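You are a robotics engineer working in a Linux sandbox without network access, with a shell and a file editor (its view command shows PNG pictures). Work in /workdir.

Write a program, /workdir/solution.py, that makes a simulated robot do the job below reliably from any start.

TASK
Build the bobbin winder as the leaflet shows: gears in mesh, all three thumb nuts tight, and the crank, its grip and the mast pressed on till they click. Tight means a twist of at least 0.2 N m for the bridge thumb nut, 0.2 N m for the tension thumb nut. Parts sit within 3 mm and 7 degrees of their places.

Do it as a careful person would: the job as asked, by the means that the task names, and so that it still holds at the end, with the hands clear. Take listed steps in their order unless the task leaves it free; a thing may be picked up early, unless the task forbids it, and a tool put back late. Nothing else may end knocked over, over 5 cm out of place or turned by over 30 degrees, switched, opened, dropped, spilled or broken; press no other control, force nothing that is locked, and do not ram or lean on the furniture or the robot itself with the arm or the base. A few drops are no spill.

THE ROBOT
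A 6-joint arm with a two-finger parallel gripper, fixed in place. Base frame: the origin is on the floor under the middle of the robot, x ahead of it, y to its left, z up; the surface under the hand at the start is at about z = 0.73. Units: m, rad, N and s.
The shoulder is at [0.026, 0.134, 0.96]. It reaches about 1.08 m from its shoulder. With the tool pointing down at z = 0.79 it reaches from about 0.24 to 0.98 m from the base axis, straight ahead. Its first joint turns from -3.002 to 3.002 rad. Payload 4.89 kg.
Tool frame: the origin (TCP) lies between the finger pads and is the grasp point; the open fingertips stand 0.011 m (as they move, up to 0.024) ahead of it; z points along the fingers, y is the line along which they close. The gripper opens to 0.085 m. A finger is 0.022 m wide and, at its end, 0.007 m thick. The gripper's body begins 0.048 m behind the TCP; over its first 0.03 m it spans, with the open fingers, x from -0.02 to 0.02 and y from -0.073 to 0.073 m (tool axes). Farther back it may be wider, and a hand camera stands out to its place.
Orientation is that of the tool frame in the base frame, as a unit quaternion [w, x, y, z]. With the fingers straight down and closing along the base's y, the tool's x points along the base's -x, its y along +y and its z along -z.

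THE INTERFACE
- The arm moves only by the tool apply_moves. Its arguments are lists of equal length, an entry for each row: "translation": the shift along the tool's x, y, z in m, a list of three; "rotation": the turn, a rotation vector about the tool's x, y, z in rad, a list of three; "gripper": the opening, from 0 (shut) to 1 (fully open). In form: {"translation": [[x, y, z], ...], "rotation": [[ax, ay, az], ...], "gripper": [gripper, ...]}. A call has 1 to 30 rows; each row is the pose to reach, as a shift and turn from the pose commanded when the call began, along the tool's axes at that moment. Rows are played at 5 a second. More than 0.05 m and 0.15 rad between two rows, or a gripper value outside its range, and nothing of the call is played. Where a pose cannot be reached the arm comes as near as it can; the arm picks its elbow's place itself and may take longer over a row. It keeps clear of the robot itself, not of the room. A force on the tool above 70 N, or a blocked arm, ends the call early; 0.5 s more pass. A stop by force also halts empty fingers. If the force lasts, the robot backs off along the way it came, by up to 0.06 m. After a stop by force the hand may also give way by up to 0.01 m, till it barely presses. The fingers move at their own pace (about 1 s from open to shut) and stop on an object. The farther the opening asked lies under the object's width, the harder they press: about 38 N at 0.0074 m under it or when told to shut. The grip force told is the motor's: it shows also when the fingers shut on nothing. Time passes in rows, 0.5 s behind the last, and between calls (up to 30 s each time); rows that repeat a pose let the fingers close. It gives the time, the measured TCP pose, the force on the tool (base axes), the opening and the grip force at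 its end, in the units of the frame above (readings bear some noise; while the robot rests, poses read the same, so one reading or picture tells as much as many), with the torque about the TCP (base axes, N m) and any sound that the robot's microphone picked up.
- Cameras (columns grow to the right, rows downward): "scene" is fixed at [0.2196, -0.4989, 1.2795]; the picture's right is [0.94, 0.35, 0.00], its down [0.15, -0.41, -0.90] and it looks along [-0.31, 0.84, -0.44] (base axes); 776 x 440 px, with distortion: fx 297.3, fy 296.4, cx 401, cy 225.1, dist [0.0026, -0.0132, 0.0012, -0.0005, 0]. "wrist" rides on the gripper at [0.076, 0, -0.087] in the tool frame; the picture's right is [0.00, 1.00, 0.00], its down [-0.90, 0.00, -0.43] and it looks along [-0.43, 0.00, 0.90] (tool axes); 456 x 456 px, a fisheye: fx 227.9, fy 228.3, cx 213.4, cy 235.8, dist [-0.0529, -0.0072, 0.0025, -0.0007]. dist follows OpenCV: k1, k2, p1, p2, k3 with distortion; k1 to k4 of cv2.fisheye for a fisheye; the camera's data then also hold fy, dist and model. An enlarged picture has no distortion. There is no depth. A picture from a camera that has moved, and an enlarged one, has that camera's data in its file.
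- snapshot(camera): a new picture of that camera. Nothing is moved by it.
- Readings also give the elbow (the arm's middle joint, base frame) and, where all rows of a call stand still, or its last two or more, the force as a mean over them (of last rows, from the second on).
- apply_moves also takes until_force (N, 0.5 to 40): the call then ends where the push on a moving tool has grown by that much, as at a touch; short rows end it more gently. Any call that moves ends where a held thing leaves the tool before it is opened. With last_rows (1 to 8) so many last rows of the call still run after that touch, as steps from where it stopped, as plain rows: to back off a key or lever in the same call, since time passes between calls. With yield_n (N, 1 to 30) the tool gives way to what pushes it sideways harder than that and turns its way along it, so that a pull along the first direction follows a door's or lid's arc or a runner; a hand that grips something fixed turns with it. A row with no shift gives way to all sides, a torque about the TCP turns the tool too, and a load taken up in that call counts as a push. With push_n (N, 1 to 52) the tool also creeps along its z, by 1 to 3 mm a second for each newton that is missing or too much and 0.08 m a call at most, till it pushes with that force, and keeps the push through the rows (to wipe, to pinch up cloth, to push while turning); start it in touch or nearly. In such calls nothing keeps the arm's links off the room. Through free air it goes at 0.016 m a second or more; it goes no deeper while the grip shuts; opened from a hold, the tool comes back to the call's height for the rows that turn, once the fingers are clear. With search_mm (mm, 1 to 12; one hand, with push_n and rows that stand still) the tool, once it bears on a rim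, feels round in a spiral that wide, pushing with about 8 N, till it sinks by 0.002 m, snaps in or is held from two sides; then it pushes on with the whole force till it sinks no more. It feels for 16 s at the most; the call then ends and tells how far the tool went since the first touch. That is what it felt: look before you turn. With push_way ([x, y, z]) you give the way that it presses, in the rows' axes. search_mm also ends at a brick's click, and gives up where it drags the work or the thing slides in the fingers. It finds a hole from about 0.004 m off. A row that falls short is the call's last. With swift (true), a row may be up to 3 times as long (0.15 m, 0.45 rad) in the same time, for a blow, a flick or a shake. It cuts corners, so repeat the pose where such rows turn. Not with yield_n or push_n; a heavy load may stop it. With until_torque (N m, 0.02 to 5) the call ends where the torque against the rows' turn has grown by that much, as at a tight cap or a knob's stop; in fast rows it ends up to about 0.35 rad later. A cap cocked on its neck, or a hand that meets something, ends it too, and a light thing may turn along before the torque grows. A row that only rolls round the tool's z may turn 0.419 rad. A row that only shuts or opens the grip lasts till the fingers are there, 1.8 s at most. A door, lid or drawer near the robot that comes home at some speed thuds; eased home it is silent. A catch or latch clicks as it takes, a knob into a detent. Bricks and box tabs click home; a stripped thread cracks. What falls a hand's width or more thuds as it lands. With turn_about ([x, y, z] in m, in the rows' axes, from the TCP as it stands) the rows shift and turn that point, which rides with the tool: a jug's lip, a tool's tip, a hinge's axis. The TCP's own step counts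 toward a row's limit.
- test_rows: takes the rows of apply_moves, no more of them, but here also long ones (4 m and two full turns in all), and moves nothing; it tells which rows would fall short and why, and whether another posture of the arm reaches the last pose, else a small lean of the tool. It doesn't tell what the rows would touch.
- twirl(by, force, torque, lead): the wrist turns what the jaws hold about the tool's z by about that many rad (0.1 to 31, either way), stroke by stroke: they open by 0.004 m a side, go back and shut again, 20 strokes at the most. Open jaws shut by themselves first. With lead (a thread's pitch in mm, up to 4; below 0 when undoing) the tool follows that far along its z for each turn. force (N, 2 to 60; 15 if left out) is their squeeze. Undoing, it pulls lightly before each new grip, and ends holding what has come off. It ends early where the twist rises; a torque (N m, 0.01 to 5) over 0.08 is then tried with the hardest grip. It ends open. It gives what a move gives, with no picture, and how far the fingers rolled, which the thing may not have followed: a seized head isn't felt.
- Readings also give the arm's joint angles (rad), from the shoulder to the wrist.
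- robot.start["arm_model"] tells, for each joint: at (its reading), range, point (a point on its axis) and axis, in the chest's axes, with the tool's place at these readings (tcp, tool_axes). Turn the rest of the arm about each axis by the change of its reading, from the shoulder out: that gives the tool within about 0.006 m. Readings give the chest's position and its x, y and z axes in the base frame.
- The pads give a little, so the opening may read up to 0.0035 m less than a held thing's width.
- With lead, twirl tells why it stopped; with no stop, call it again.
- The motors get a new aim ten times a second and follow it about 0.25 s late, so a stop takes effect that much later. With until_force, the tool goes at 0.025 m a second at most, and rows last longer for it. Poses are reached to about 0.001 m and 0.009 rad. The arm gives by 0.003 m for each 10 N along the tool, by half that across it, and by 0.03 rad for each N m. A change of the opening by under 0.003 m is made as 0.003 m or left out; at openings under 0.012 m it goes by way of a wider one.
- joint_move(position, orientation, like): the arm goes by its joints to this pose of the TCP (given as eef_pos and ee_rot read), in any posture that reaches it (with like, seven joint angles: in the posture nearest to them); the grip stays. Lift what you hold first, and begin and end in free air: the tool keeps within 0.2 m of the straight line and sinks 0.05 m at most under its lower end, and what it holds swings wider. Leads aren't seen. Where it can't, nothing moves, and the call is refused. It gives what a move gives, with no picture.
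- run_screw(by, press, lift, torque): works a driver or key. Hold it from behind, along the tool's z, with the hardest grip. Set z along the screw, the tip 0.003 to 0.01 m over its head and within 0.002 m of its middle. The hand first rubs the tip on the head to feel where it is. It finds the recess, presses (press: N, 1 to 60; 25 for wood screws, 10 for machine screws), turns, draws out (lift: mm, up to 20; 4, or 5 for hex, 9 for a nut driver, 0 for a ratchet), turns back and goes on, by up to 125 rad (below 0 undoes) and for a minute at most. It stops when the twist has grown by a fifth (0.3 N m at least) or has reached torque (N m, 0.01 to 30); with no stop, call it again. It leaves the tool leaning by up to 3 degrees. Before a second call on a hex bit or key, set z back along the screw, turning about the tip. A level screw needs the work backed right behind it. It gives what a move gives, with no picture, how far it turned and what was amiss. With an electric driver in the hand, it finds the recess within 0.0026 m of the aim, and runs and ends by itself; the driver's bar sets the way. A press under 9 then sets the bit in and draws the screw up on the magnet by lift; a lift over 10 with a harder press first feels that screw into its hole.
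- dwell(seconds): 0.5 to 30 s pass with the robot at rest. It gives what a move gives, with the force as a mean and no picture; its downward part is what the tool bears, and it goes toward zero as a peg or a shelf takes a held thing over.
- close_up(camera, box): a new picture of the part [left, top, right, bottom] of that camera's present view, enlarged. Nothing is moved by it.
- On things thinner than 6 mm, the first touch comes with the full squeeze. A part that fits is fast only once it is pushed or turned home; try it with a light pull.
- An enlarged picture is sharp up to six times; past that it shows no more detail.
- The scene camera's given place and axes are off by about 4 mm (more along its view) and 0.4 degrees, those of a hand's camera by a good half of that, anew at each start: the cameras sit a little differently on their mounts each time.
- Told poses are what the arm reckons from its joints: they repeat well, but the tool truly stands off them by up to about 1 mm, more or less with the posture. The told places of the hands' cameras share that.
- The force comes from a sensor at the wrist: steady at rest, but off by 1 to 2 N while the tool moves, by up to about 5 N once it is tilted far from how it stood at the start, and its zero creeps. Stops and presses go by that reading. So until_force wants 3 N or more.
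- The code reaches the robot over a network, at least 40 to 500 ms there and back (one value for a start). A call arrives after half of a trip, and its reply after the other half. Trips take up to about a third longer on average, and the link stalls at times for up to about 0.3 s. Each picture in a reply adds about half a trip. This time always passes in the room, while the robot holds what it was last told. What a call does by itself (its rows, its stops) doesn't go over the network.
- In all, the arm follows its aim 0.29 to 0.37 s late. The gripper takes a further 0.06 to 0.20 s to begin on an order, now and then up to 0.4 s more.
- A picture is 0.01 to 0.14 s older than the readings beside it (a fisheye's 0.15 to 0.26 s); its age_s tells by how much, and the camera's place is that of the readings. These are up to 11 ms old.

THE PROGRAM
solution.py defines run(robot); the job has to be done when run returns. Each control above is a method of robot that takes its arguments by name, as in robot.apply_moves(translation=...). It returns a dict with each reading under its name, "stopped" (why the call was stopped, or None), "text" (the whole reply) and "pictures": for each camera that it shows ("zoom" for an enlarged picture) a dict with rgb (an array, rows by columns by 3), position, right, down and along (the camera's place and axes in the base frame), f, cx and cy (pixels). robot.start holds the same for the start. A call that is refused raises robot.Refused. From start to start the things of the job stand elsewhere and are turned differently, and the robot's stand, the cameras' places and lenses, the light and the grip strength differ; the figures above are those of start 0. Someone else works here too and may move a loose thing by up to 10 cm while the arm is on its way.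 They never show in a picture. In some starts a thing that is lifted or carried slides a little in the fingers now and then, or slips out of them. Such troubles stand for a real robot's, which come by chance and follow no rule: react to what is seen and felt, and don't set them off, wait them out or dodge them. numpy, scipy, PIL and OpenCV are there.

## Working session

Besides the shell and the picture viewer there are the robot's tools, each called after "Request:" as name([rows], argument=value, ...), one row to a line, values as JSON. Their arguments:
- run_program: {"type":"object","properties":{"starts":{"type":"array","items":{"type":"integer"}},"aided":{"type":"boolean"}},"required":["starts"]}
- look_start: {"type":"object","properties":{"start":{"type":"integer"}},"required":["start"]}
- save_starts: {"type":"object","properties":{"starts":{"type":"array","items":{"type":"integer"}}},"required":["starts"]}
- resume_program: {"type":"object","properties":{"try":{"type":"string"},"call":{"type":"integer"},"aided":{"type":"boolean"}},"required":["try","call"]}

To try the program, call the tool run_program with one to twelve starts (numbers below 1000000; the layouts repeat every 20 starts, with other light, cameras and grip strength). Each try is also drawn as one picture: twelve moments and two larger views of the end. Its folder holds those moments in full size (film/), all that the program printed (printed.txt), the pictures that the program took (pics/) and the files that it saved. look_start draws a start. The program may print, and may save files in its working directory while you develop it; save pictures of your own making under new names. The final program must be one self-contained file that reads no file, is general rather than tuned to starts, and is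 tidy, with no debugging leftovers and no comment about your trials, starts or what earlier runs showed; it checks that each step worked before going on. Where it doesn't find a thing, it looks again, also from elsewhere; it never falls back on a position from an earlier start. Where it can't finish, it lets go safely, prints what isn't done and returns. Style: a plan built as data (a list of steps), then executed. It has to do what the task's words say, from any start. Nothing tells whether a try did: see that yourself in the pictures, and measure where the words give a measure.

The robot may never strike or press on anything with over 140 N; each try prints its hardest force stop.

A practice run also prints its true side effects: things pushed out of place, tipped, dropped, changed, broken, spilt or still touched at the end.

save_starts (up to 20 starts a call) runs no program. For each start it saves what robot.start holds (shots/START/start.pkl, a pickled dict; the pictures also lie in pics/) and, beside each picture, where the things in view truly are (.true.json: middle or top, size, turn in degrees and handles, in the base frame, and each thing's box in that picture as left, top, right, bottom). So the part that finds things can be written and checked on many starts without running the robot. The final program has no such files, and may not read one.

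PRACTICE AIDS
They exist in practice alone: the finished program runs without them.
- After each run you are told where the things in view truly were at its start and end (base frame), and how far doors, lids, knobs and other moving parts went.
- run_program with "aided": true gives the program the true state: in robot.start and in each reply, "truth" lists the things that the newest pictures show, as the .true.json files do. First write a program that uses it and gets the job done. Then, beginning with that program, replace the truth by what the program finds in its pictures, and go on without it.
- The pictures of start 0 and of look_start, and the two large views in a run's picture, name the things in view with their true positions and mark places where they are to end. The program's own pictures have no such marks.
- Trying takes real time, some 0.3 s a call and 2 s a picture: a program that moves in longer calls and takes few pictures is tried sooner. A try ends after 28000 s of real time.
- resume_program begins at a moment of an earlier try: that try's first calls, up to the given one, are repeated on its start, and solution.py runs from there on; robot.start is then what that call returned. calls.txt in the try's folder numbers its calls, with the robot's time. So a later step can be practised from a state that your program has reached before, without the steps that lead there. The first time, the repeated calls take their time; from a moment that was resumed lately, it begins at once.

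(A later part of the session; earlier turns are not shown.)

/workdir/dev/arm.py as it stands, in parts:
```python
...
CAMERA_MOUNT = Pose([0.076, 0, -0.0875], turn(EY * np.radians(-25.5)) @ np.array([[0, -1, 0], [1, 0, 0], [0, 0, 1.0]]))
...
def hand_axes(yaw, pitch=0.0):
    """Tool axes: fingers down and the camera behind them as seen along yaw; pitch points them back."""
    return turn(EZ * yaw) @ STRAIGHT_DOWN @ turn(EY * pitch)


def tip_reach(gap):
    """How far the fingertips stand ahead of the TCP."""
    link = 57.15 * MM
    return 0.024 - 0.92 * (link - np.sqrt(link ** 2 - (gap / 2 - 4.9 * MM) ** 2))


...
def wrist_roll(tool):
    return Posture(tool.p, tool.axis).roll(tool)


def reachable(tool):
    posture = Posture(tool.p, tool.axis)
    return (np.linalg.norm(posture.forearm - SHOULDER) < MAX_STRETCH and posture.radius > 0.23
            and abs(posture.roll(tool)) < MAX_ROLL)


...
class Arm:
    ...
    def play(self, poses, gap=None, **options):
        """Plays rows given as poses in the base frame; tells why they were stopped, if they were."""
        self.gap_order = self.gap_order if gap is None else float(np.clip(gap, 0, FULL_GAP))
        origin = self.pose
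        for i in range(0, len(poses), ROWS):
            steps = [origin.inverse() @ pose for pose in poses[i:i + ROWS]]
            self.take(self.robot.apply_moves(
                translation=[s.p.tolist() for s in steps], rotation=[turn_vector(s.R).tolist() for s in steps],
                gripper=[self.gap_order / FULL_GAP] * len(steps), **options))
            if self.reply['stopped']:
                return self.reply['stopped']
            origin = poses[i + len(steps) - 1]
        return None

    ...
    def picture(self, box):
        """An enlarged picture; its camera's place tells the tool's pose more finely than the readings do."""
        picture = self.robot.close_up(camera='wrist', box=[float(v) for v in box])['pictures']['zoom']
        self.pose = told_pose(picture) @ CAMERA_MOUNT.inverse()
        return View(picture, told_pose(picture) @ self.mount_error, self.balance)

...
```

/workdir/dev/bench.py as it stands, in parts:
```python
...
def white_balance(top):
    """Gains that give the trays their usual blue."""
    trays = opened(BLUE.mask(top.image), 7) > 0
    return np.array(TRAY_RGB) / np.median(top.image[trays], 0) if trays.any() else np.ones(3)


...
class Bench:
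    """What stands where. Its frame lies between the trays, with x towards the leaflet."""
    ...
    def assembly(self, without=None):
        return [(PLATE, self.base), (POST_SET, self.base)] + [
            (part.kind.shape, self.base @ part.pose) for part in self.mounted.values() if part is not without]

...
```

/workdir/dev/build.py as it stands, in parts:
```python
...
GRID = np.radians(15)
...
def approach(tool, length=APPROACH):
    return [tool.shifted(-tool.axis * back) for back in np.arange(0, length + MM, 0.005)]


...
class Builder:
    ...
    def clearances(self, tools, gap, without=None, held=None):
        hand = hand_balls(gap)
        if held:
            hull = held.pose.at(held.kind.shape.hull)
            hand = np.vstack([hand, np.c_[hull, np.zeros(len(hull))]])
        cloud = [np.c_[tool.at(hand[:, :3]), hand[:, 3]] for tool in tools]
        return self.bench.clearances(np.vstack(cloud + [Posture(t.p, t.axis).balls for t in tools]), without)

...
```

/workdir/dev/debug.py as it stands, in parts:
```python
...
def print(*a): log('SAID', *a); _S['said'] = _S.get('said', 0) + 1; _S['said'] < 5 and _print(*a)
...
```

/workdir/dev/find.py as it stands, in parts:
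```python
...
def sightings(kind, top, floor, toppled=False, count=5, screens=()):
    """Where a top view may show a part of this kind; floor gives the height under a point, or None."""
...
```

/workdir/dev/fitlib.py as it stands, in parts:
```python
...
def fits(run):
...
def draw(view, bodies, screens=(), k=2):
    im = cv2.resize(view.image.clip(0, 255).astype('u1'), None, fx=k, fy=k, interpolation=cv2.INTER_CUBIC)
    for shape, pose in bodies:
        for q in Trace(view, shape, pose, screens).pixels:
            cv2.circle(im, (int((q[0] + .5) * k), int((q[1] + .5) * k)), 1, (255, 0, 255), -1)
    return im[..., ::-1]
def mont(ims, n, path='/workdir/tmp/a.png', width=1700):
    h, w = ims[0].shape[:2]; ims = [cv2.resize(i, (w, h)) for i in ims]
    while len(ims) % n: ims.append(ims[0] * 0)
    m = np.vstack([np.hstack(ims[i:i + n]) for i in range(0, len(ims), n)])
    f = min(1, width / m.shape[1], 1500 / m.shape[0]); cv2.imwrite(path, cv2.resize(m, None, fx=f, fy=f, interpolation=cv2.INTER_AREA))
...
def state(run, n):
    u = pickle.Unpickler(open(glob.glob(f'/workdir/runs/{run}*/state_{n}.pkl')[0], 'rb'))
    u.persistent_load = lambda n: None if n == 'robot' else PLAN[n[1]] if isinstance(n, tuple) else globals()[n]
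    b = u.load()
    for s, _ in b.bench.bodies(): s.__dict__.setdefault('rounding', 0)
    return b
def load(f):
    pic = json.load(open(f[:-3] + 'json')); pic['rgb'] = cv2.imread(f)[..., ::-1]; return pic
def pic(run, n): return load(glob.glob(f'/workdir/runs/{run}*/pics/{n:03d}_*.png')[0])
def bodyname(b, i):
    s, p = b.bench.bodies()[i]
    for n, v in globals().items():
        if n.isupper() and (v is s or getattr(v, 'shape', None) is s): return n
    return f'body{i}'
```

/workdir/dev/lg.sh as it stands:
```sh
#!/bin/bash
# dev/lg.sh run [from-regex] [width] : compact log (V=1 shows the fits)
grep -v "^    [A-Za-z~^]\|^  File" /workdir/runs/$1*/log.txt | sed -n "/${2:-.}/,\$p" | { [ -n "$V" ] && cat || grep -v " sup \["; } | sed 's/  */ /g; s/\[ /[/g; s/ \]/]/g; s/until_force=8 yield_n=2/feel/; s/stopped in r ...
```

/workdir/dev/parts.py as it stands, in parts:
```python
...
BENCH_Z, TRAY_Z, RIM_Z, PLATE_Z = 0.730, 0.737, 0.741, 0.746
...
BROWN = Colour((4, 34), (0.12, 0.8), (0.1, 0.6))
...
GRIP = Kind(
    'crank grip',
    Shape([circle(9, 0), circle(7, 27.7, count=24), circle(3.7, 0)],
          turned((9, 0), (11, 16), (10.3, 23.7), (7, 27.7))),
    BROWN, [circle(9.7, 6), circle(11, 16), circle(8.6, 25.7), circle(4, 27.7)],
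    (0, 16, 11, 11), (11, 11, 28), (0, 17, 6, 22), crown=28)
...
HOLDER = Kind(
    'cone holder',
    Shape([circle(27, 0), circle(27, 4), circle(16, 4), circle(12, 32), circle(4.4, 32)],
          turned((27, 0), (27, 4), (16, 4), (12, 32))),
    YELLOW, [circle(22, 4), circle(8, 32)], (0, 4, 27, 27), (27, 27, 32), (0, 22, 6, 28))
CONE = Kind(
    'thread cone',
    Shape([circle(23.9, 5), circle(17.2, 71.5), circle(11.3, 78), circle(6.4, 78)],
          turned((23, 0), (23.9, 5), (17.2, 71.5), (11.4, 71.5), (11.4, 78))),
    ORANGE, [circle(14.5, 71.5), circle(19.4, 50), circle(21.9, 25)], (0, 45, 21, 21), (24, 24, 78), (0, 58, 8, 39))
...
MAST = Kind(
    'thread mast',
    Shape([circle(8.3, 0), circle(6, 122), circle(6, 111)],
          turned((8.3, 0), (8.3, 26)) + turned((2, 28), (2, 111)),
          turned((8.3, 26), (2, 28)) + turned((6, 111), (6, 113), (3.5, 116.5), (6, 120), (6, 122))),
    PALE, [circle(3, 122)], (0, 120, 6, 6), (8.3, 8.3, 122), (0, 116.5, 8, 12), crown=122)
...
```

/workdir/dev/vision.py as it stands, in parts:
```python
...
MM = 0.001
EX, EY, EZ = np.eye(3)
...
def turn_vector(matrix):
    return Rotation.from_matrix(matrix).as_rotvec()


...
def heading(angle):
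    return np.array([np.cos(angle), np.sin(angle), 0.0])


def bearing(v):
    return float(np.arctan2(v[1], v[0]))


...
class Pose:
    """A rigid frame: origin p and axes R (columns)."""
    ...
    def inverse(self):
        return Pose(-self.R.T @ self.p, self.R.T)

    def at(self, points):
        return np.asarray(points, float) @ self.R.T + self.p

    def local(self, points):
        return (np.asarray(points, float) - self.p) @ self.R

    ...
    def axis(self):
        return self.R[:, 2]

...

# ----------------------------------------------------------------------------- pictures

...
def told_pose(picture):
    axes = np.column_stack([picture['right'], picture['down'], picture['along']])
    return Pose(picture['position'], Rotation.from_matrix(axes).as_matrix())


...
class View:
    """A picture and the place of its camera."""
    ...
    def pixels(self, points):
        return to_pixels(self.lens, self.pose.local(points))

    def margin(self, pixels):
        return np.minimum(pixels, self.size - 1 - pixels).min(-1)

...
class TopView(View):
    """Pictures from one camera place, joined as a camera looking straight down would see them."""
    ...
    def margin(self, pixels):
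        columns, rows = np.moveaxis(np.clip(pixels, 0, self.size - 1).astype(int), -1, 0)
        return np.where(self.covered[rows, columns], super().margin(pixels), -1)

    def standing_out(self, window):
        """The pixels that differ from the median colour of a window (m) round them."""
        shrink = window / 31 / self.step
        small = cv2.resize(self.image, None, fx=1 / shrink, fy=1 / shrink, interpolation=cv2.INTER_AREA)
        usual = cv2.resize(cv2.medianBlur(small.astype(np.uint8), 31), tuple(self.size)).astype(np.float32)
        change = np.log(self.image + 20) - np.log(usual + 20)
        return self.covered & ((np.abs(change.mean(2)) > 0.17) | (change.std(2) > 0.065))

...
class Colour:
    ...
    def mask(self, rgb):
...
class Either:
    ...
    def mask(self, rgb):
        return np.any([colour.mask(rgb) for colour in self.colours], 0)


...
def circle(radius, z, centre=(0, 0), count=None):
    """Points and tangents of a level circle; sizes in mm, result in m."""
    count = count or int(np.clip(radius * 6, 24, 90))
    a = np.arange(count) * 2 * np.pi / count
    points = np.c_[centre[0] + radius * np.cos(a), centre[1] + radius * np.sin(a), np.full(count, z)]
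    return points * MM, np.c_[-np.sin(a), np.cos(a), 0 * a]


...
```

```bash
cd /workdir && dev/lg.sh 022_start22 '== spring #' | cut -c1-170 | head -30; echo; dev/lg.sh 022_start24 '== bridge #' | cut -c1-170 | grep -v ^stock | head -36; echo; dev/lg.sh 022_start21 '== bridge #' | cut -c1-170 | grep -v "twirl" | head -64
```

```text
== spring #511 t=1207.5 real 1244
 grasp [290.65 630.37 737.] yaw 5.0 tilt 0.1 sc 0.75 cost 1.91 gap 24 pitch 0 roll -1.29 [-5. -0. 27.97]
 measured True [290.49 630.42 736.99] yaw 5.0 tilt 0.0 sc 0.81
 #516 until_force=6 t 1223.9 z 775.5 gap 23.5 gf 0.0 F [0.2 0.7 1.4] Tz 0.03 STOP: touch 
SAID spring: the fingers met something on their way to the spring
== spring #517 t=1225.6 real 1258
 grasp [290.6 630.67 736.99] yaw 5.0 tilt 0.0 sc 0.81 cost 1.93 gap 24 pitch 0 roll -1.29 [-5. -0. 27.97]
 measured True [290.5 630.69 737.] yaw 5.3 tilt 0.0 sc 0.79
 #522 until_force=6 t 1241.1 z 775.3 gap 24.0 gf 0.1 F [-0.1 0.6 1.2] Tz 0.03 STOP: touch 
SAID spring: the fingers met something on their way to the spring
== spring #523 t=1242.9 real 1272
 grasp [290.39 630.45 736.99] yaw 5.3 tilt 0.0 sc 0.79 cost 1.87 gap 24 pitch 0 roll -1.29 [-5. 0. 27.97]
 measured True [290.4 630.5 737.] yaw 6.2 tilt 0.0 sc 0.81
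 #528 until_force=6 t 1258.1 z 775.3 gap 23.5 gf 0.0 F [0.1 0.5 1.5] Tz 0.06 STOP: touch 
SAID spring: the fingers met something on their way to the spring
== spring #529 t=1259.9 real 1285
 grasp [290.55 630.36 737.] yaw 6.2 tilt 0.0 sc 0.81 cost 1.89 gap 24 pitch 0 roll -1.29 [-5. -0. 27.97]
 measured True [290.43 630.41 737.] yaw 6.2 tilt 0.0 sc 0.80
 #534 until_force=6 t 1275.2 z 775.0 gap 23.2 gf 0.1 F [0. 1.1 1.2] Tz 0.02 STOP: touch 
SAID spring: the fingers met something on their way to the spring
== spring #535 t=1276.9 real 1300
 grasp [290.58 630.54 736.99] yaw 6.2 tilt 0.0 sc 0.80 cost 1.91 gap 24 pitch 0 roll -1.29 [-5. -0. 27.97]
 measured True [290.5 630.52 737.] yaw 6.2 tilt 0.0 sc 0.81
 #540 until_force=6 t 1292.4 z 775.0 gap 23.5 gf 0.1 F [-0.1 0.6 2.] Tz 0.04 STOP: touch 
SAID spring: the fingers met something on their way to the spring
== spring #541 t=1294.1 real 1315
 grasp [290.49 630.61 737.] yaw 6.2 tilt 0.0 sc 0.81 cost 1.90 gap 24 pitch 0 roll -1.29 [-5. -0. 27.97]
 measured True [290.48 630.59 737.] yaw 4.0 tilt 0.0 sc 0.82
 #546 until_force=6 t 1309.3 z 775.4 gap 23.2 gf 0.0 F [0. 0.5 0.6] Tz 0.04 STOP: touch 
SAID spring: the fingers met something on their way to the spring

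== bridge #120 t=273.8 real 251
 grasp [659.2 339.84 744.97] yaw 43.3 tilt 0.4 sc 0.84 cost 1.20 gap 44 pitch 0 roll 0.43 [0. 0. 21.81]
 measured True [659.22 339.64 744.96] yaw 43.4 tilt 0.0 sc 0.74
 #126 t 291.0 z 766.9 gap 34.0 gf 41.6 F [-0.7 0.4 1.8] Tz -0.01 
 held [0.06 -0.31 21.45] tilt 0.2 yaw 179.8 sc 0.62
 #129 t 295.6 z 782.6 gap 22.0 gf 0.1 F [0.1 1.2 1.] Tz -0.02 STOP: the held thing left the tool 
SAID bridge: the part slipped out of the fingers
== bridge #130 t=297.5 real 266
 grasp [635.14 358.97 744.99] yaw 42.0 tilt 0.3 sc 0.24 cost 0.94 gap 44 pitch 0 roll 0.38 [0. 0. 21.81]
 measured True [633.53 359.94 740.31] yaw 42.0 tilt 13.7 sc 0.64
SAID bridge: row 1 steps farther than a row can; nothing moved
== bridge #189 t=376.3 real 330
SAID bridge: the fingers cannot get at the bridge
== bridge #192 t=383.7 real 335
SAID bridge: the fingers cannot get at the bridge
== bridge #195 t=390.4 real 341
SAID bridge: the fingers cannot get at the bridge
== bridge #198 t=397.2 real 346
SAID bridge: the fingers cannot get at the bridge
SAID Not done: bridge, left thumb nut, right thumb nut, crank, crank grip, felt, lower disc, upper disc, spring, tension thumb nut, cone holder, thread cone, bobbin, thre
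end real 352

== bridge #119 t=214.7 real 209
 grasp [605.31 284.92 744.97] yaw 42.1 tilt 0.5 sc 0.83 cost 1.01 gap 44 pitch 0 roll 0.47 [0. 0. 21.81]
 measured True [605.05 284.88 744.96] yaw 42.1 tilt 0.1 sc 0.73
 #125 t 226.6 z 766.8 gap 34.1 gf 44.6 F [-0.2 0.4 0.6] Tz 0.01 
 held [0.21 -0.34 22.21] tilt 0.2 yaw -180.0 sc 0.68
 #127 t 228.5 z 782.6 gap 22.1 gf 0.0 F [-0.2 0.3 -0.8] Tz 0.0 STOP: the held thing left the tool 
SAID bridge: the part slipped out of the fingers
== bridge #128 t=230.2 real 220
stock thread cone 0.80; cone holder 0.89; thread mast 0.66; crank 0.65; tension disc 0.84; bobbin 0.88; tension disc 0.82; spring 0.75; black thumb nut 0.64; felt 0.61; b
 grasp [604.27 286.28 744.97] yaw 41.8 tilt 0.0 sc 0.81 cost 1.01 gap 44 pitch 0 roll 0.46 [0. 0. 21.81]
 measured True [604.11 286.39 744.96] yaw 41.8 tilt 0.0 sc 0.74
 #144 t 251.1 z 766.8 gap 34.1 gf 44.9 F [-0.5 0.5 0.7] Tz 0.03 
 held [0.64 -0.36 21.92] tilt 0.3 yaw -179.8 sc 0.66
 held [0.95 -0.24 21.95] tilt 0.4 yaw -179.9 sc 0.58
 #150 feel t 263.7 z 787.6 gap 34.1 gf 44.8 F [-1.5 -0.5 4.9] Tz -0.03 STOP: touch 
 #151 push_n=5 t 267.5 z 787.4 gap 34.1 gf 44.9 F [-0.7 -2. 5.8] Tz -0.08 
 #153 push_n=20 t 272.6 z 787.3 gap 34.1 gf 44.4 F [-3.9 -3. 19.6] Tz 0.01 
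 left 5.35 side [-0.39 -0.33]
 #155 t 275.8 z 787.1 gap 43.9 gf 0.1 F [0.1 -0.5 0.2] Tz 0.01 
SAID bridge: the bridge is not down in its place
== bridge #165 t=295.3 real 283
 grasp [474.2 430.11 763.44] yaw 59.7 tilt 1.4 sc 0.68 cost 1.38 gap 44 pitch 0 roll -2.68 [0. 0. 21.81]
 measured True [474.1 430.21 762.56] yaw 59.7 tilt 2.4 sc 0.72
 #171 t 306.5 z 784.5 gap 34.1 gf 44.6 F [-0.5 -0.2 0.3] Tz 0.01 
 held [0.2 -0.55 22.11] tilt 0.3 yaw 0.2 sc 0.59
 held [0.35 -0.59 22.17] tilt 0.6 yaw 0.2 sc 0.65
 #177 feel t 318.1 z 788.2 gap 34.1 gf 45.2 F [-0.5 0.5 -0.1] Tz 0.01 STOP: touch 
 #178 push_n=5 t 321.9 z 784.4 gap 34.1 gf 44.5 F [-0.3 0.6 -0.7] Tz 0.02 
 #180 push_n=20 t 326.9 z 781.8 gap 34.1 gf 44.7 F [-4.5 -3.1 19.7] Tz -0.02 
 left -0.17 side [0.09 1.03]
 #182 t 329.8 z 781.2 gap 43.9 gf 0.1 F [-0.1 0.6 -0.2] Tz 0.01 
 height -0.38 yaw -0.1
== left thumb nut #184 t=331.4 real 325
 grasp [313.11 642.15 737.] yaw -4.9 tilt 0.1 sc 0.64 cost 0.55 gap 36 pitch 0 roll 0.57 [0. 0. 29.47]
 measured True [313.12 642.09 737.] yaw -2.9 tilt 0.0 sc 0.63
 #191 t 354.7 z 766.8 gap 25.5 gf 44.6 F [-0.2 -0.1 1.3] Tz 0.03 
 held [-0.2 -0.04 29.74] tilt 0.2 yaw -84.3 sc 0.52
 held [-0.18 -0.1 29.74] tilt 0.2 yaw -82.8 sc 0.54
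 #197 feel t 365.5 z 801.8 gap 25.5 gf 44.4 F [-0.2 0.5 1.2] Tz 0.01 STOP: touch 
 left 6.06 side [-0.53 -0.29]
 #198 t 367.1 z 801.8 gap 36.4 gf 0.1 F [-0.3 0.5 0.7] Tz 0.01 
 height 6.40 yaw -90.1
 #207 t 543.0 z 798.5 gap 35.1 gf 0.0 F [-0.2 0.5 -0.5] Tz 0.0 
 height 0.24 yaw -89.8
== right thumb nut #209 t=544.6 real 569
 grasp [723.6 144.89 737.] yaw 6.6 tilt 0.1 sc 0.57 cost 0.64 gap 36 pitch 0 roll 0.77 [0. 0. 29.47]
 measured True [723.64 145.13 737.] yaw 6.9 tilt 0.0 sc 0.55
 #215 t 556.2 z 766.3 gap 25.5 gf 44.9 F [-0.3 0.4 0.6] Tz 0.01 
 held [-0.12 0.07 29.31] tilt 0.2 yaw -141.8 sc 0.45
 #217 t 558.0 z 782.5 gap 13.5 gf 0.0 F [0. 0.3 -0.6] Tz -0.01 STOP: the held thing left the tool 
SAID right thumb nut: the part slipped out of the fingers
== right thumb nut #218 t=559.6 real 581
stock thread cone 0.80; cone holder 0.89; thread mast 0.66; crank 0.65; tension disc 0.84; bobbin 0.88; tension disc 0.82; spring 0.75; felt 0.61; crank grip 0.40^91; bra
 grasp [723.91 144.44 737.] yaw 11.1 tilt 0.1 sc 0.70 cost 0.61 gap 36 pitch 0 roll 0.77 [0. 0. 29.47]
 measured True [724.08 144.69 737.] yaw 11.9 tilt 0.0 sc 0.50
 #234 t 577.8 z 766.9 gap 25.2 gf 44.8 F [-0.4 0.3 0.3] Tz 0.01 
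 held [0.49 -0.05 29.95] tilt 0.3 yaw -146.4 sc 0.46
 held [-0.94 -0.02 29.95] tilt 0.2 yaw -146.4 sc 0.57
 #240 feel t 589.4 z 800.0 gap 25.2 gf 45.1 F [0.3 1.4 -1.5] Tz 0.01 STOP: touch 
 left 4.06 side [0.05 0.86]
 #241 t 590.9 z 800.0 gap 35.9 gf 0.1 F [-0.3 0.7 0.5] Tz 0.0 
 height 5.58 yaw -15.0
 #250 t 755.1 z 797.0 gap 34.8 gf 0.1 F [-0.4 0.3 -0.2] Tz -0.01 
 height -0.01 yaw -15.0
```

```bash
cd /workdir && for s in 21 25 26; do dev/lg.sh 022_start$s '== crank grip' | sed -n 3,7p | cut -c1-150; done; cat > tmp/t1.py <<'P'
exec(open('/workdir/dev/fitlib.py').read())
b = state('022_start20', 214)
part = [p for p in b.bench.loose if p.kind is GRIP][0]
f = [d for d in fits('022_start20') if d['tag']=='crank grip' and d['who'] in ('locate','measure')]
for d in f: print(d['who'], d['out'].p/MM, d['out'].axis)
part.pose = f[0]['out']
def show(part):
    kind = part.kind; x, z, depth, width = np.array(kind.hold) * MM
    up = part.pose.R[2]
    for pitch in (48, 60, 75, 90, -60):
      for k in (0, 12):
        axes = hand_axes(bearing(up) + k*GRID, np.radians(pitch)); world = part.pose.R @ axes
        if world[2,2] > -0.6: continue
        for shallow in (0, 3*MM):
            tool = part.pose @ Pose((x, 0, z), axes) @ Pose((0, 0, depth - shallow - tip_reach(width)))
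            c = b.clearances(approach(tool), width+0.01, part)
            print(pitch, k, shallow, 'reach', reachable(tool), round(wrist_roll(tool),2), [(bodyname(b,i), round(v/MM,1)) for i, v in enumerate(c) if v < 0.006])
show(part)
part.pose = f[-1]['out']; show(part)
mont([draw(v, [(d['shape'], d['out'])], d['screens']) for d in f[:2] for v in d['views']], 3)
P
python3 tmp/t1.py
```

```text
 grasp [644.44 121.64 745.21] yaw -106.4 tilt 90.9 sc 0.40 cost 5.43 gap 32 pitch 90 roll -0.14 [17. -0. 17.7]
 measured True [644.53 121.2 747.21] yaw -113.0 tilt 91.5 sc 0.42
 #287 t 820.7 z 764.1 gap 21.3 gf 45.1 F [0. 0.3 0.8] Tz 0.0 
 held [16.61 -0.16 17.74] tilt 90.2 yaw -88.7 sc 0.56
 set down
 grasp [814. 108.22 746.25] yaw -113.1 tilt 93.8 sc 0.52 cost 6.61 gap 32 pitch 90 roll 0.72 [17. 0. 20.7]
 measured True [814.16 108.17 747.91] yaw -91.9 tilt 93.9 sc 0.59
 #220 t 727.0 z 767.9 gap 21.6 gf 44.7 F [-0.1 0.4 0.6] Tz 0.01 
 held [16.38 -0.23 20.98] tilt 89.9 yaw -92.9 sc 0.57
 set down
 grasp [787.58 216.93 744.79] yaw -62.2 tilt 91.1 sc 0.45 cost 6.62 gap 32 pitch 90 roll 0.24 [-17. 0. 20.7]
 measured True [787.78 217. 746.84] yaw -76.8 tilt 89.2 sc 0.51
 #218 t 724.2 z 767.5 gap 21.2 gf 40.5 F [0.1 -0.6 1.] Tz 0.01 
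 held [-16.81 0.1 20.3] tilt 90.3 yaw -93.1 sc 0.69
 set down
locate [593.35 -26.9  744.49] [ 0.76  0.65 -0.01]
measure [593.47 -26.78 747.4 ] [ 0.76  0.64 -0.03]
48 0 0 reach True -2.53 [('BENCH_TOP', np.float64(3.3)), ('body3', np.float64(-4.0)), ('body4', np.float64(-3.7))]
48 0 0.003 reach True -2.54 [('BENCH_TOP', np.float64(5.5)), ('body3', np.float64(-3.9)), ('body4', np.float64(-1.5))]
60 0 0 reach True -2.41 [('BENCH_TOP', np.float64(4.4)), ('body3', np.float64(-3.9)), ('body4', np.float64(-2.6))]
60 0 0.003 reach True -2.41 [('body3', np.float64(-4.0)), ('body4', np.float64(-0.0))]
75 0 0 reach True -2.28 [('body3', np.float64(-4.0)), ('body4', np.float64(-0.7))]
75 0 0.003 reach True -2.28 [('body3', np.float64(-1.8)), ('body4', np.float64(2.2))]
90 0 0 reach True -2.16 [('body3', np.float64(-2.4)), ('body4', np.float64(1.6))]
90 0 0.003 reach True -2.16 [('body3', np.float64(0.6)), ('body4', np.float64(4.6))]
-60 12 0 reach True 0.73 [('BENCH_TOP', np.float64(4.4)), ('body3', np.float64(-3.9)), ('body4', np.float64(-2.6))]
-60 12 0.003 reach True 0.73 [('body3', np.float64(-4.0)), ('body4', np.float64(-0.0))]
48 0 0 reach True -2.55 [('BENCH_TOP', np.float64(5.7)), ('body3', np.float64(-3.8)), ('body4', np.float64(-1.3))]
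48 0 0.003 reach True -2.55 [('body3', np.float64(-3.1)), ('body4', np.float64(0.9))]
60 0 0 reach True -2.43 [('body3', np.float64(-3.9)), ('body4', np.float64(-0.2))]
60 0 0.003 reach True -2.43 [('body3', np.float64(-1.7)), ('body4', np.float64(2.3))]
75 0 0 reach True -2.29 [('body3', np.float64(-2.3)), ('body4', np.float64(1.7))]
75 0 0.003 reach True -2.29 [('body3', np.float64(0.5)), ('body4', np.float64(4.5))]
90 0 0 reach True -2.18 [('body3', np.float64(-0.0)), ('body4', np.float64(4.0))]
90 0 0.003 reach True -2.18 [('body3', np.float64(3.0))]
-60 12 0 reach True 0.71 [('body3', np.float64(-3.9)), ('body4', np.float64(-0.2))]
-60 12 0.003 reach True 0.71 [('body3', np.float64(-1.7)), ('body4', np.float64(2.3))]
```

```bash
cd /workdir && cat > tmp/t2.py <<'P'
exec(open('/workdir/dev/fitlib.py').read())
f = [d for d in fits('022_start24') if d['tag']=='bridge' and d['who'] in ('locate','measure')]
for i, d in enumerate(f): print(i, d['who'], d['out'].p/MM, d['out'].axis, round(np.degrees(d['out'].yaw),1))
g = [d for d in fits('022_start22') if d['tag']=='crank grip' and d['who'] in ('locate','measure')]
for i, d in enumerate(g): print(i, d['who'], d['out'].p/MM, d['out'].axis)
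m = [d for d in f if d['who']=='measure'][5]
ims = [draw(v, [(m['shape'], m['out'])], m['screens']) for v in m['views']] + [draw(f[-1]['views'][0], [(f[-1]['shape'], f[-1]['out'])])]
ims += [draw(g[i]['views'][-1], [(g[i]['shape'], g[i]['out'])]) for i in (0, 1, -8)]
mont(ims, 3)
P
python3 tmp/t2.py; dev/lg.sh 022_start22 | sed -n 3p | cut -c1-20; sed -n 3p runs/022_start22/log.txt
```

```text
0 locate [659.2  339.84 744.97] [-0.    0.01  1.  ] 43.3
1 measure [659.46 339.37 744.24] [-0.06  0.06  1.  ] 43.4
2 measure [659.87 340.59 737.02] [0. 0. 1.] 43.4
3 measure [659.87 340.59 737.02] [0. 0. 1.] 43.4
4 measure [659.22 339.64 744.96] [-0.  0.  1.] 43.4
5 measure [659.22 339.64 744.96] [-0.  0.  1.] 43.4
6 locate [383.66 320.38 730.  ] [-0. -0.  1.] -44.8
7 locate [414.19 290.09 729.99] [-0. -0.  1.] -44.9
8 locate [635.14 358.97 744.99] [ 0. -0.  1.] 42.0
9 measure [633.53 359.94 740.31] [ 0.16 -0.17  0.97] 42.0
10 measure [634.06 359.02 737.01] [0. 0. 1.] 42.1
11 measure [634.04 359.01 737.01] [0. 0. 1.] 42.1
12 measure [635.02 358.79 744.98] [-0. -0.  1.] 41.9
13 measure [634.25 359.91 744.99] [-0. -0.  1.] 42.1
14 locate [633.57 360.01 740.49] [ 0.17 -0.18  0.97] 42.0
15 locate [633.75 360.13 740.71] [ 0.17 -0.18  0.97] 42.0
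16 locate [633.68 359.87 740.77] [ 0.17 -0.18  0.97] 42.0
17 locate [633.59 360.12 740.97] [ 0.17 -0.18  0.97] 42.0
0 locate [184.81 776.75 738.51] [-0.68  0.64  0.36]
1 locate [208.56 813.38 742.33] [ 0.71 -0.71 -0.05]
2 measure [208.87 812.95 751.99] [ 0.7  -0.71 -0.05]
3 locate [205.28 809.34 751.57] [ 0.71 -0.71 -0.06]
4 measure [205.31 809.19 753.68] [ 0.71 -0.71 -0.06]
5 locate [212.49 817.47 742.28] [ 0.7  -0.71 -0.05]
6 measure [213.1  817.34 751.94] [ 0.7  -0.71 -0.05]
7 locate [213.7  818.08 751.96] [ 0.71 -0.71 -0.07]
8 measure [213.79 818.03 753.54] [ 0.71 -0.7  -0.07]
9 locate [654.87   0.88 742.55] [-0.7  -0.7   0.18]
10 measure [654.82   0.99 745.9 ] [-0.7  -0.7   0.12]
11 locate [654.64   0.8  743.1 ] [-0.7  -0.7   0.17]
12 measure [654.87   0.64 745.98] [-0.7  -0.7   0.12]
13 locate [640.45  41.68 737.  ] [ 0. -0.  1.]
14 measure [640.47  41.77 736.09] [-0. -0.  1.]
15 measure [640.46  41.61 737.  ] [0. 0. 1.]
16 measure [640.46  41.61 737.  ] [0. 0. 1.]
stock bridge 0.82; c
stock bridge 0.82; cone holder 0.91; thread mast 0.74; middle gear 0.86; large gear 0.68; spindle gear 0.77; thread cone 0.62; crank 0.65; tension disc 0.84; tension disc 0.82; spring 0.75; bobbin 0.71; felt 0.64; black thumb nut 0.58; brass thumb nut 0.53; black thumb nut 0.48^32; spacer 0.52; spacer 0.51; crank grip 0.29^69 [19]
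```

View /workdir/tmp/a.png

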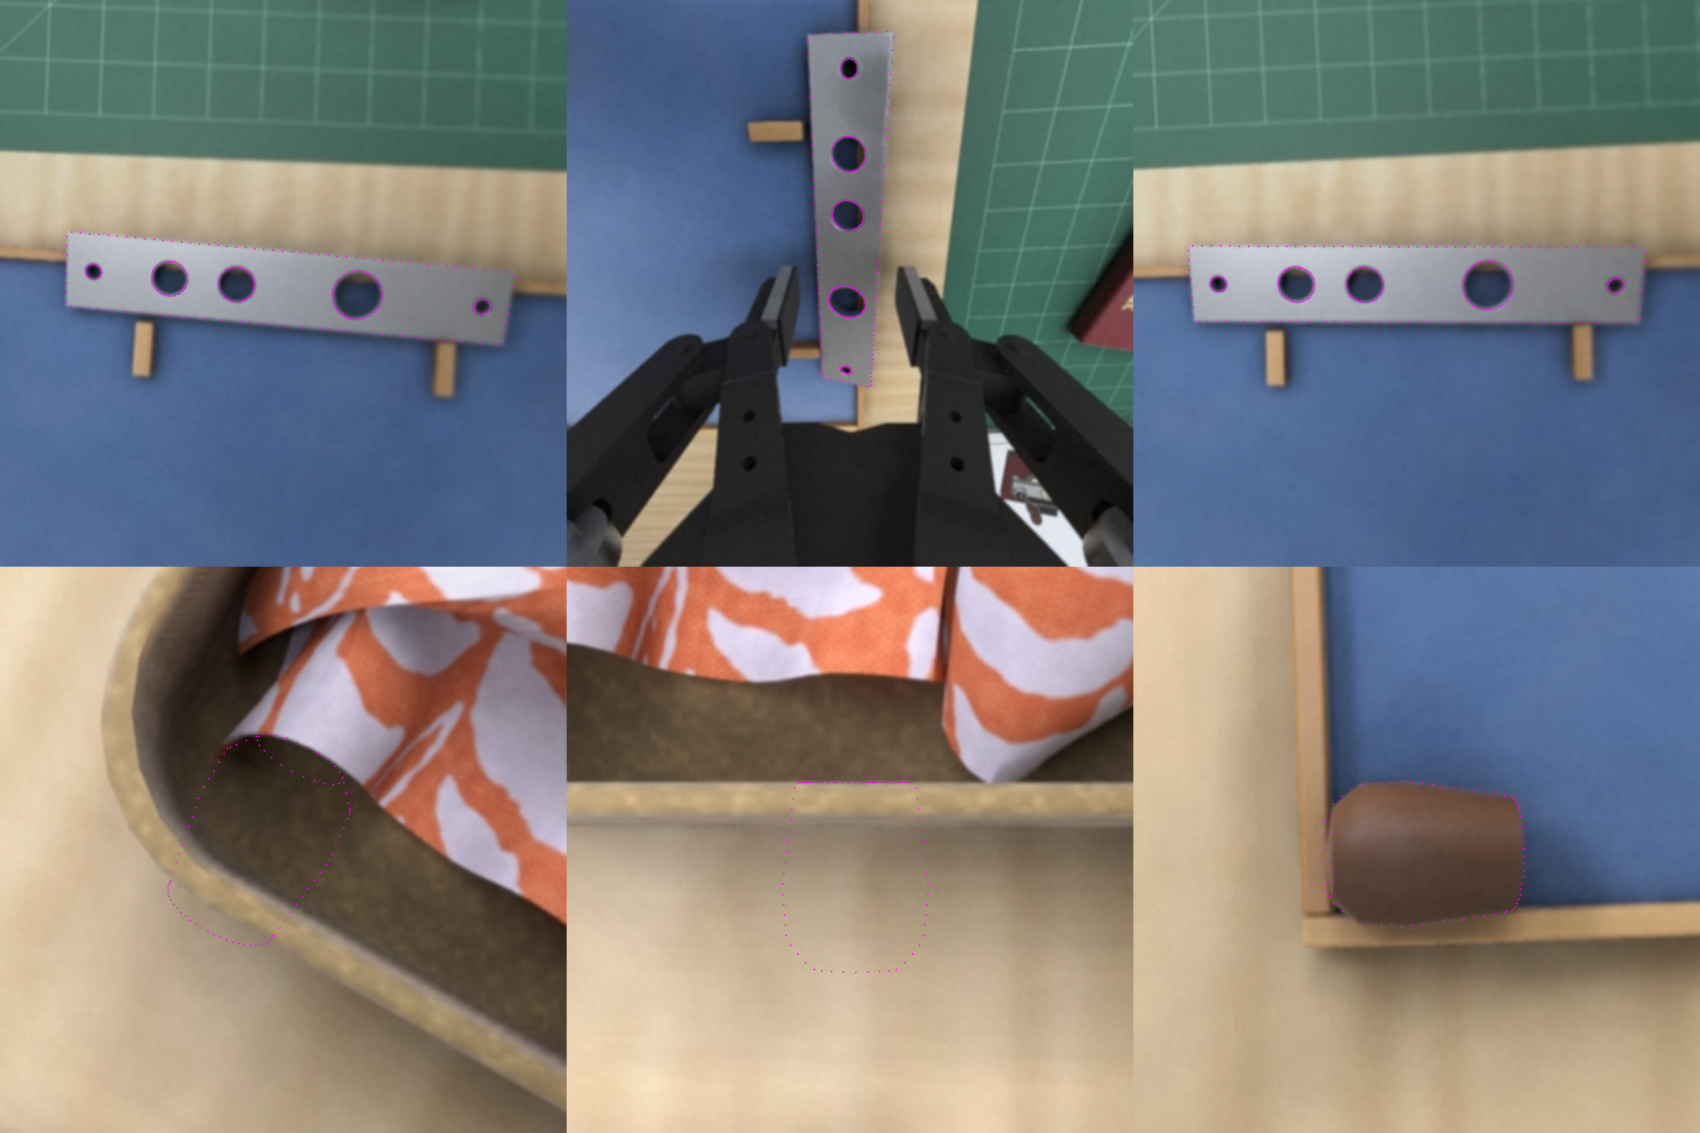

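```bash
cd /workdir && cat >> dev/fitlib.py <<'P'
def replies(run):
    out = {}
    with open(glob.glob(f'/workdir/runs/{run}*/replies.pkl')[0], 'rb') as f:
        while True:
            try: n, name, k, r = pickle.load(f); out[n] = (name, k, r)
            except EOFError: return out
def rpose(r):
    w, x, y, z = r['ee_rot']; return Pose(r['eef_pos'], Rotation.from_quat([x, y, z, w]).as_matrix())
P
cat > tmp/t3.py <<'P'
exec(open('/workdir/dev/fitlib.py').read())
b = state('022_start22', 517); R = replies('022_start22')
for n in (516, 522, 528):
    t = rpose(R[n][2]); print(R[n][2]['text'].replace('\n', ' | ')[:330])
    for p in b.bench.loose:
        if p.kind in (MAST, CONE, HOLDER): print(p.kind.name, t.local(p.pose.at([0,0,p.kind.size[2]*MM]))/MM)
print(R[516][2].keys(), R[516][2].get('pictures'))
# tracking: the commanded end of each plain move against the next picture's pose
for run in ('022_start20', '022_start22', '022_start25'):
    R = replies(run); E = []
    for n in R:
        if R[n][0] == 'close_up' and n - 1 in R and R[n-1][0] == 'apply_moves':
            cam = told_pose(R[n][2]['pictures']['zoom']) @ CAMERA_MOUNT.inverse(); e = rpose(R[n-1][2])
            E.append(np.r_[(e.p - cam.p)/MM, cam.R.T @ (e.p - cam.p)/MM, np.degrees(turn_vector(e.R @ cam.R.T))])
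    print(run, len(E), np.mean(E, 0), np.std(E, 0))
P
python3 tmp/t3.py; for s in 20 21 22 24 25 26; do grep "^  left" runs/022_start$s/log.txt | sed 's/.*side//; s/  */ /g' | tr -d '\n'; echo; done
```

```text
clock: 1223.9 | eef_pos: [0.2867, 0.632, 0.7755] | ee_rot: [0.0, 0.129, 0.992, 0.001] | ft_force: [0.2, 0.7, 1.4] | ft_torque: [-0.09, 0.01, 0.03] | finger_gap: 0.0235 | grasp_force: 0.0 | joint angles: [1.025, 0.696, 0.0, 1.632, 2.328, 1.571, 1.285] | elbow: [0.195, 0.236, 1.2859] | joints allow a turn about the tool's z of: [1
cone holder [87.65 -7.53  6.51]
thread mast [-42.89  18.49 -83.47]
thread cone [-116.59  115.36  -32.3 ]
clock: 1241.1 | eef_pos: [0.2861, 0.632, 0.7753] | ee_rot: [0.003, 0.129, 0.992, -0.001] | ft_force: [-0.1, 0.6, 1.2] | ft_torque: [-0.04, -0.03, 0.03] | finger_gap: 0.024 | grasp_force: 0.1 | joint angles: [1.028, 0.696, 0.0, 1.63, 2.327, 1.576, 1.288] | elbow: [0.1948, 0.2369, 1.2859] | joints allow a turn about the tool's z o
cone holder [87.11 -7.35  5.77]
thread mast [-44.01  18.38 -83.45]
thread cone [-117.38  115.41  -32.11]
clock: 1258.1 | eef_pos: [0.2854, 0.6317, 0.7753] | ee_rot: [0.003, 0.124, 0.992, 0.0] | ft_force: [0.1, 0.5, 1.5] | ft_torque: [-0.06, -0.03, 0.06] | finger_gap: 0.0235 | grasp_force: 0.0 | joint angles: [1.028, 0.695, 0.0, 1.634, 2.33, 1.576, 1.278] | elbow: [0.194, 0.2371, 1.2861] | joints allow a turn about the tool's z of: 
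cone holder [86.57 -6.04  5.78]
thread mast [-44.77  18.57 -83.42]
thread cone [-119.11  114.77  -31.91]
dict_keys(['stopped', 'text', 'clock', 'eef_pos', 'ee_rot', 'ft_force', 'ft_torque', 'finger_gap', 'grasp_force', 'joint angles', 'elbow', "joints allow a turn about the tool's z of", 'chest position', 'chest axes', 'stopped in row 9', 'pictures']) {}
022_start20 64 [ 0.24 -0.36 -0.01  0.3  -0.21  0.   -0.06  0.02  0.02] [0.16 0.26 0.17 0.28 0.26 0.18 0.04 0.05 0.05]
022_start22 132 [ 0.28 -0.36  0.12  0.27 -0.32 -0.13 -0.01 -0.07 -0.07] [0.25 0.24 0.19 0.3  0.26 0.17 0.05 0.05 0.05]
022_start25 62 [-0.19  0.3   0.18  0.09  0.24 -0.18  0.08 -0.02  0.05] [0.23 0.21 0.16 0.27 0.29 0.16 0.05 0.04 0.05]
 [ 0.24 -0.54] [-0.04 -0.76] [ 0.2 -0.5] [ 0.45 -0.7 ] [-0.14 -0.63] [ 0.7 -0.64] [-0.19 -0.75] [-0.23 -0.22] [ 0.44 -0.51]
 [-0.98 -0.53] [-0.73 -0.22] [-0.13 -0.03] [-0.31 -0.3 ] [-0.92 -0.54] [-0.39 -0.33] [0.09 1.03] [-0.53 -0.29] [0.05 0.86] [-0.49 0.41]
 [ 0.59 -0.81] [ 0.59 -0.43] [ 0.18 -0.57] [-0.38 -0.65] [ 0.95 -0.67] [ 1.03 -0.11] [ 0.99 -0.14] [-0.58 -0.32] [ 0.06 -0.42] [ 0.49 -1.04] [0.71 0.08] [ 0.06 -0.37] [-0.04 -0.26] [0.5 0.61]
 [ 0.07 -0.22] [-0.47 -0.39] [-0.68 -0.4 ] [-0.07 -0.23] [-0.33 0.02]
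 [-0.01 0.6 ] [0.02 0.38] [-0.25 0.8 ] [0.21 0.97] [-0.29 0.72] [0.43 1.44] [-0.07 0.49] [-0.29 -0.04] [-0.57 -0.36]
 [-0.25 -0.09] [ 0.03 -0.38] [0.19 0.31] [0.08 0.46] [0.44 0.16] [ 0.12 -0.7 ] [ 0.01 -0.15] [ 0.15 -0.53] [ 0.24 -0.77]
```

```bash
cd /workdir && for s in 20 21 22 24 25 26; do echo $s $(grep -c "^stock" runs/022_start$s/log.txt) $(grep "^stock" runs/022_start$s/log.txt | head -1 | sed 's/.*\(.\{150\}\)$/\1/'); done; cat >> dev/fitlib.py <<'P'
def overview(run):
    f = [f for f in sorted(glob.glob(f'/workdir/runs/{run}*/pics/*wrist.png')) if '000_' not in f][0]; p = load(f); yaw = np.pi/4
    mk = lambda bal: TopView([View(p, told_pose(p), bal)], heading(yaw) * 0.636 + TRAY_Z * EZ, 0.7, 0.0025, yaw - np.pi / 2)
    return mk(white_balance(mk(np.ones(3))))
def scans(run, b):
    R = replies(run); out = []; n = 1
    while n + 8 in R:
        if all(R[n+i][0] == 'close_up' for i in range(9)):
            vs = [View(p, told_pose(p) @ b.arm.mount_error, b.arm.balance) for p in (pic(run, n+i) for i in range(9))]
            c = vs[4].pose; centre = c.p + c.axis * (PLATE_Z - c.p[2]) / c.axis[2]
            out.append((n, TopView(vs, centre, 0.24, 0.08/150, bearing(-(c @ CAMERA_MOUNT.inverse()).R[:, 0])))); n += 8
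        n += 1
    return out
P
cat > tmp/t4.py <<'P'
exec(open('/workdir/dev/fitlib.py').read())
ims = []
for s in (20,21,22,24,25,26):
    top = overview(f'022_start{s}'); b = Bench(top)
    im = top.image.astype('u1').copy()
    for sh, p in b.furniture:
        for q in top.pixels(p.at(sh.hull)): cv2.circle(im, (int(q[0]), int(q[1])), 1, (255,0,255), -1)
    ims.append(im[40:430, :, ::-1])
mont(ims, 3)
P
python3 tmp/t4.py
```

```text
20 1 c 0.80; black thumb nut 0.66; spring 0.71; felt 0.65; black thumb nut 0.62; brass thumb nut 0.53; spacer 0.52^18; spacer 0.41; crank grip 0.30^86 [19]
21 3 bobbin 0.88; tension disc 0.82; spring 0.75; black thumb nut 0.64; felt 0.61; black thumb nut 0.57; spacer 0.55; spacer 0.53; crank grip 0.40^91 [18]
22 16 g 0.75; bobbin 0.71; felt 0.64; black thumb nut 0.58; brass thumb nut 0.53; black thumb nut 0.48^32; spacer 0.52; spacer 0.51; crank grip 0.29^69 [19]
24 6 b nut 0.62; brass thumb nut 0.60; felt 0.62; spring 0.62; spacer 0.58; black thumb nut 0.51^26; spacer 0.51; thread cone 0.31; crank grip 0.33^88 [19]
25 1 gear 0.60; black thumb nut 0.65; felt 0.65; black thumb nut 0.61; spring 0.64; crank grip 0.52^92; brass thumb nut 0.53; spacer 0.58; spacer 0.55 [19]
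26 1 n 0.79; black thumb nut 0.65; spring 0.73; felt 0.62; black thumb nut 0.56; spacer 0.60; spacer 0.59; brass thumb nut 0.53^25; crank grip 0.45^92 [19]
```

View /workdir/tmp/a.png

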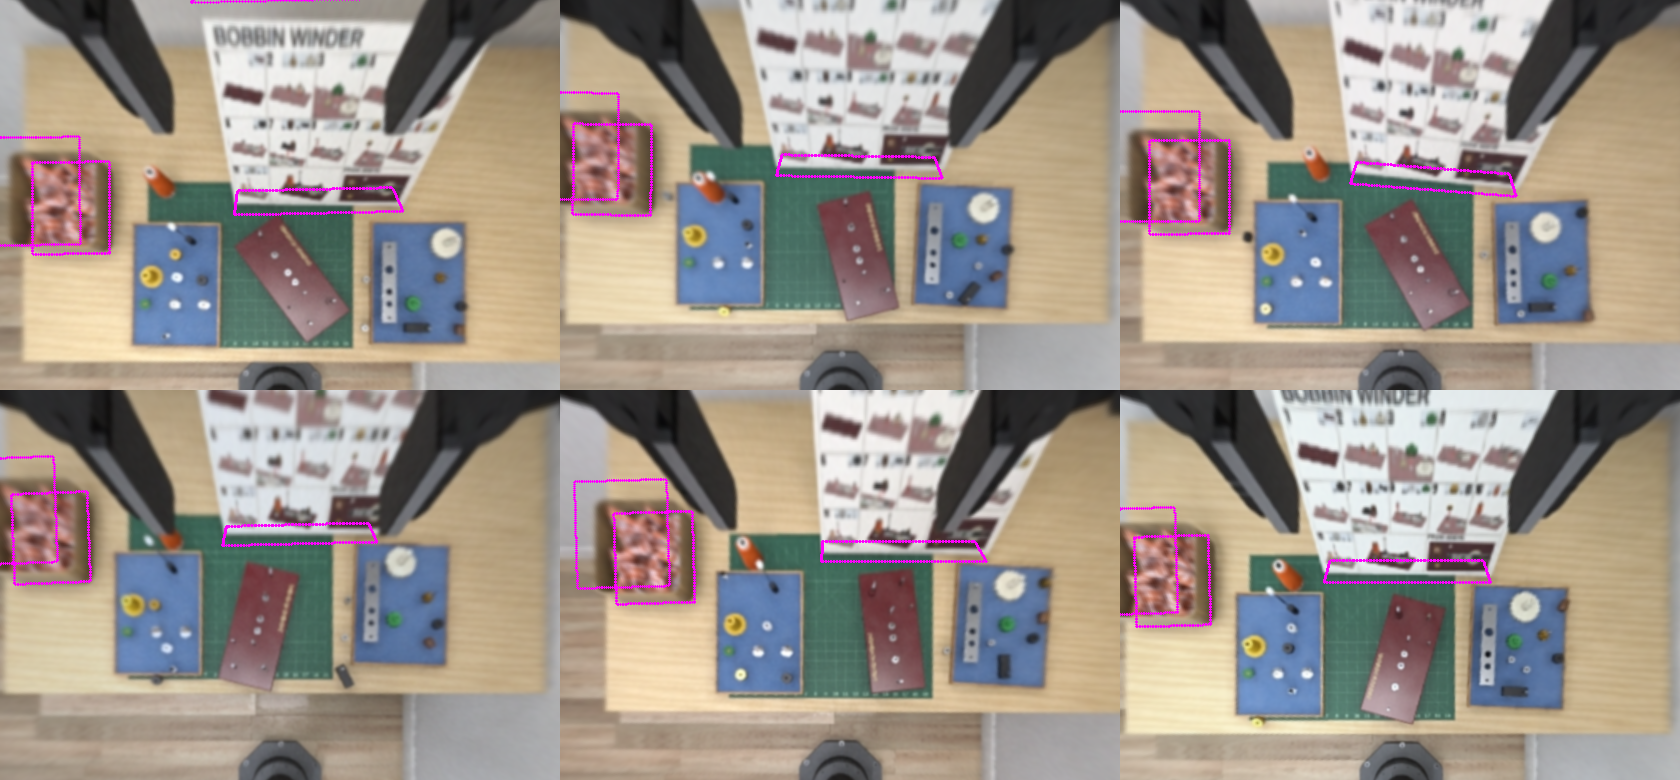

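```bash
cd /workdir && python3 - <<'P'
import glob, json, pickle
seen=set()
for f in sorted(glob.glob('shots/*/pics/*.true.json')):
    d = json.load(open(f))
    for t in (d if isinstance(d, list) else d.get('things', d.values())):
        if isinstance(t, dict) and any(k in t.get('name','') for k in ('basket','leaflet','mat','table','bench','tray')) and t['name'] not in seen:
            seen.add(t['name']); print({k:v for k,v in t.items() if k!='box'})
P
cat > tmp/t5.py <<'P'
exec(open('/workdir/dev/fitlib.py').read())
run = '022_start22'; b = state(run, 248)
S = scans(run, b); print([n for n,_ in S])
bench = b.bench; bench.loose = [p for p in bench.loose if p.kind is not GRIP]
target = np.array([.645,-.009,.747]); ims=[]
for n, top in S:
    px = top.pixels(target[None])
    if top.margin(px)[0] > 5:
        got = sightings(GRIP, top, bench.floor, True, screens=bench.assembly()+bench.furniture)
        print(n, [(np.round(p.middle/MM), round(p.score,2), round(np.degrees(p.pose.tilt))) for p in got])
        x, y = px[0].astype(int); sl = np.s_[max(0,y-60):y+60, max(0,x-60):x+60]
        m = BROWN.mask(top.image); so = top.standing_out(0.055)
        ims += [top.image[sl][...,::-1].astype('u1'), np.dstack([m[sl], so[sl], m[sl]&so[sl]]).astype('u1')*255]
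        print(cv2.cvtColor(top.image[y-2:y+3,x-2:x+3]/255, cv2.COLOR_RGB2HSV).reshape(-1,3).mean(0))
mont([cv2.resize(i,(360,360)) for i in ims], 4)
P
python3 tmp/t5.py
```

```text
Traceback (most recent call last):
  File "/workdir/tmp/t5.py", line 3, in <module>
    S = scans(run, b); print([n for n,_ in S])
  File "<string>", line 83, in scans
  File "<string>", line 83, in <genexpr>
  File "<string>", line 61, in pic
IndexError: list index out of range
```

```bash
cd /workdir && ls runs/022_start22/pics | wc -l; ls runs/022_start22/pics | tail -4; ls shots/* | head -5; ls shots/0/pics 2>/dev/null; python3 -c "
import json,glob
f=sorted(glob.glob('shots/*/pics/*scene*.true.json')+glob.glob('shots/*/*.true.json')); print(len(f)); print(str(json.load(open(f[0])))[:400])"; du -sh runs; df -h . | tail -1
```

```text
592
592_zoom.json
592_zoom.png
595_zoom.json
595_zoom.png
shots/0:
pics
start.pkl

shots/1:
000_scene.json
000_scene.png
000_scene.true.json
000_wrist.json
000_wrist.png
000_wrist.true.json
20
{'time_s': 0.0, 'things': [{'name': 'winder base', 'centre': [0.403, 0.361, 0.765], 'size': [0.3, 0.136, 0.07], 'yaw': 82.0, 'tilt': 0, 'foot_top_z': [0.73, 0.8], 'box': [526, 244, 583, 314]}, {'name': 'large gear', 'centre': [0.733, 0.154, 0.762], 'size': [0.075, 0.075, 0.05], 'yaw': -16.0, 'tilt': 0, 'foot_top_z': [0.737, 0.787], 'box': [708, 339, 756, 375]}, {'name': 'middle gear', 'centre': [0
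2.2G	runs
/dev/vda        252G  3.8G   78G   5% /
```

```bash
cd /workdir && cat >> dev/fitlib.py <<'P'
import functools
@functools.lru_cache(None)
def _zooms(run):
    R = replies(run); return dict(zip([n for n in R if R[n][0] == 'close_up'], sorted(glob.glob(f'/workdir/runs/{run}*/pics/*_zoom.png'), key=lambda f: int(f.split('/')[-1].split('_')[0]))))
def pic(run, n): return load(_zooms(run)[n])
P
python3 tmp/t5.py; python3 - <<'P'
import glob, json
seen=set()
for f in sorted(glob.glob('/workdir/shots/*/pics/*.true.json')):
    for t in json.load(open(f))['things']:
        if t['name'] not in seen:
            seen.add(t['name']); print(t['name'], t.get('size'), t.get('foot_top_z'), end='; ')
P
```

```text
[24, 34, 255, 265, 275, 293, 303, 313, 331, 341, 351, 361, 371, 381, 391, 401, 411]
winder base [0.3, 0.136, 0.07] [0.73, 0.8]; large gear [0.075, 0.075, 0.05] [0.737, 0.787]; middle gear [0.039, 0.039, 0.022] [0.737, 0.759]; spindle gear [0.027, 0.027, 0.037] [0.737, 0.774]; bridge spacer [0.016, 0.016, 0.014] [0.73, 0.744]; gear bridge [0.198, 0.034, 0.006] [0.745, 0.751]; bare steel bobbin [0.02, 0.02, 0.012] [0.737, 0.748]; tension disc [0.028, 0.027, 0.004] [0.745, 0.749]; tension felt [0.026, 0.025, 0.004] [0.745, 0.749]; tension spring [0.014, 0.014, 0.015] [0.737, 0.752]; cone holder [0.054, 0.054, 0.032] [0.737, 0.769]; small thread cone [0.048, 0.048, 0.078] [0.73, 0.808]; bridge thumb nut [0.026, 0.026, 0.014] [0.737, 0.751]; Traceback (most recent call last):
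  File "/workdir/tmp/t5.py", line 15, in <module>
    mont([cv2.resize(i,(360,360)) for i in ims], 4)
    ~~~~^^^^^^^^^^^^^^^^^^^^^^^^^^^^^^^^^^^^^^^^^^^
  File "<string>", line 30, in mont
IndexError: list index out of range
```

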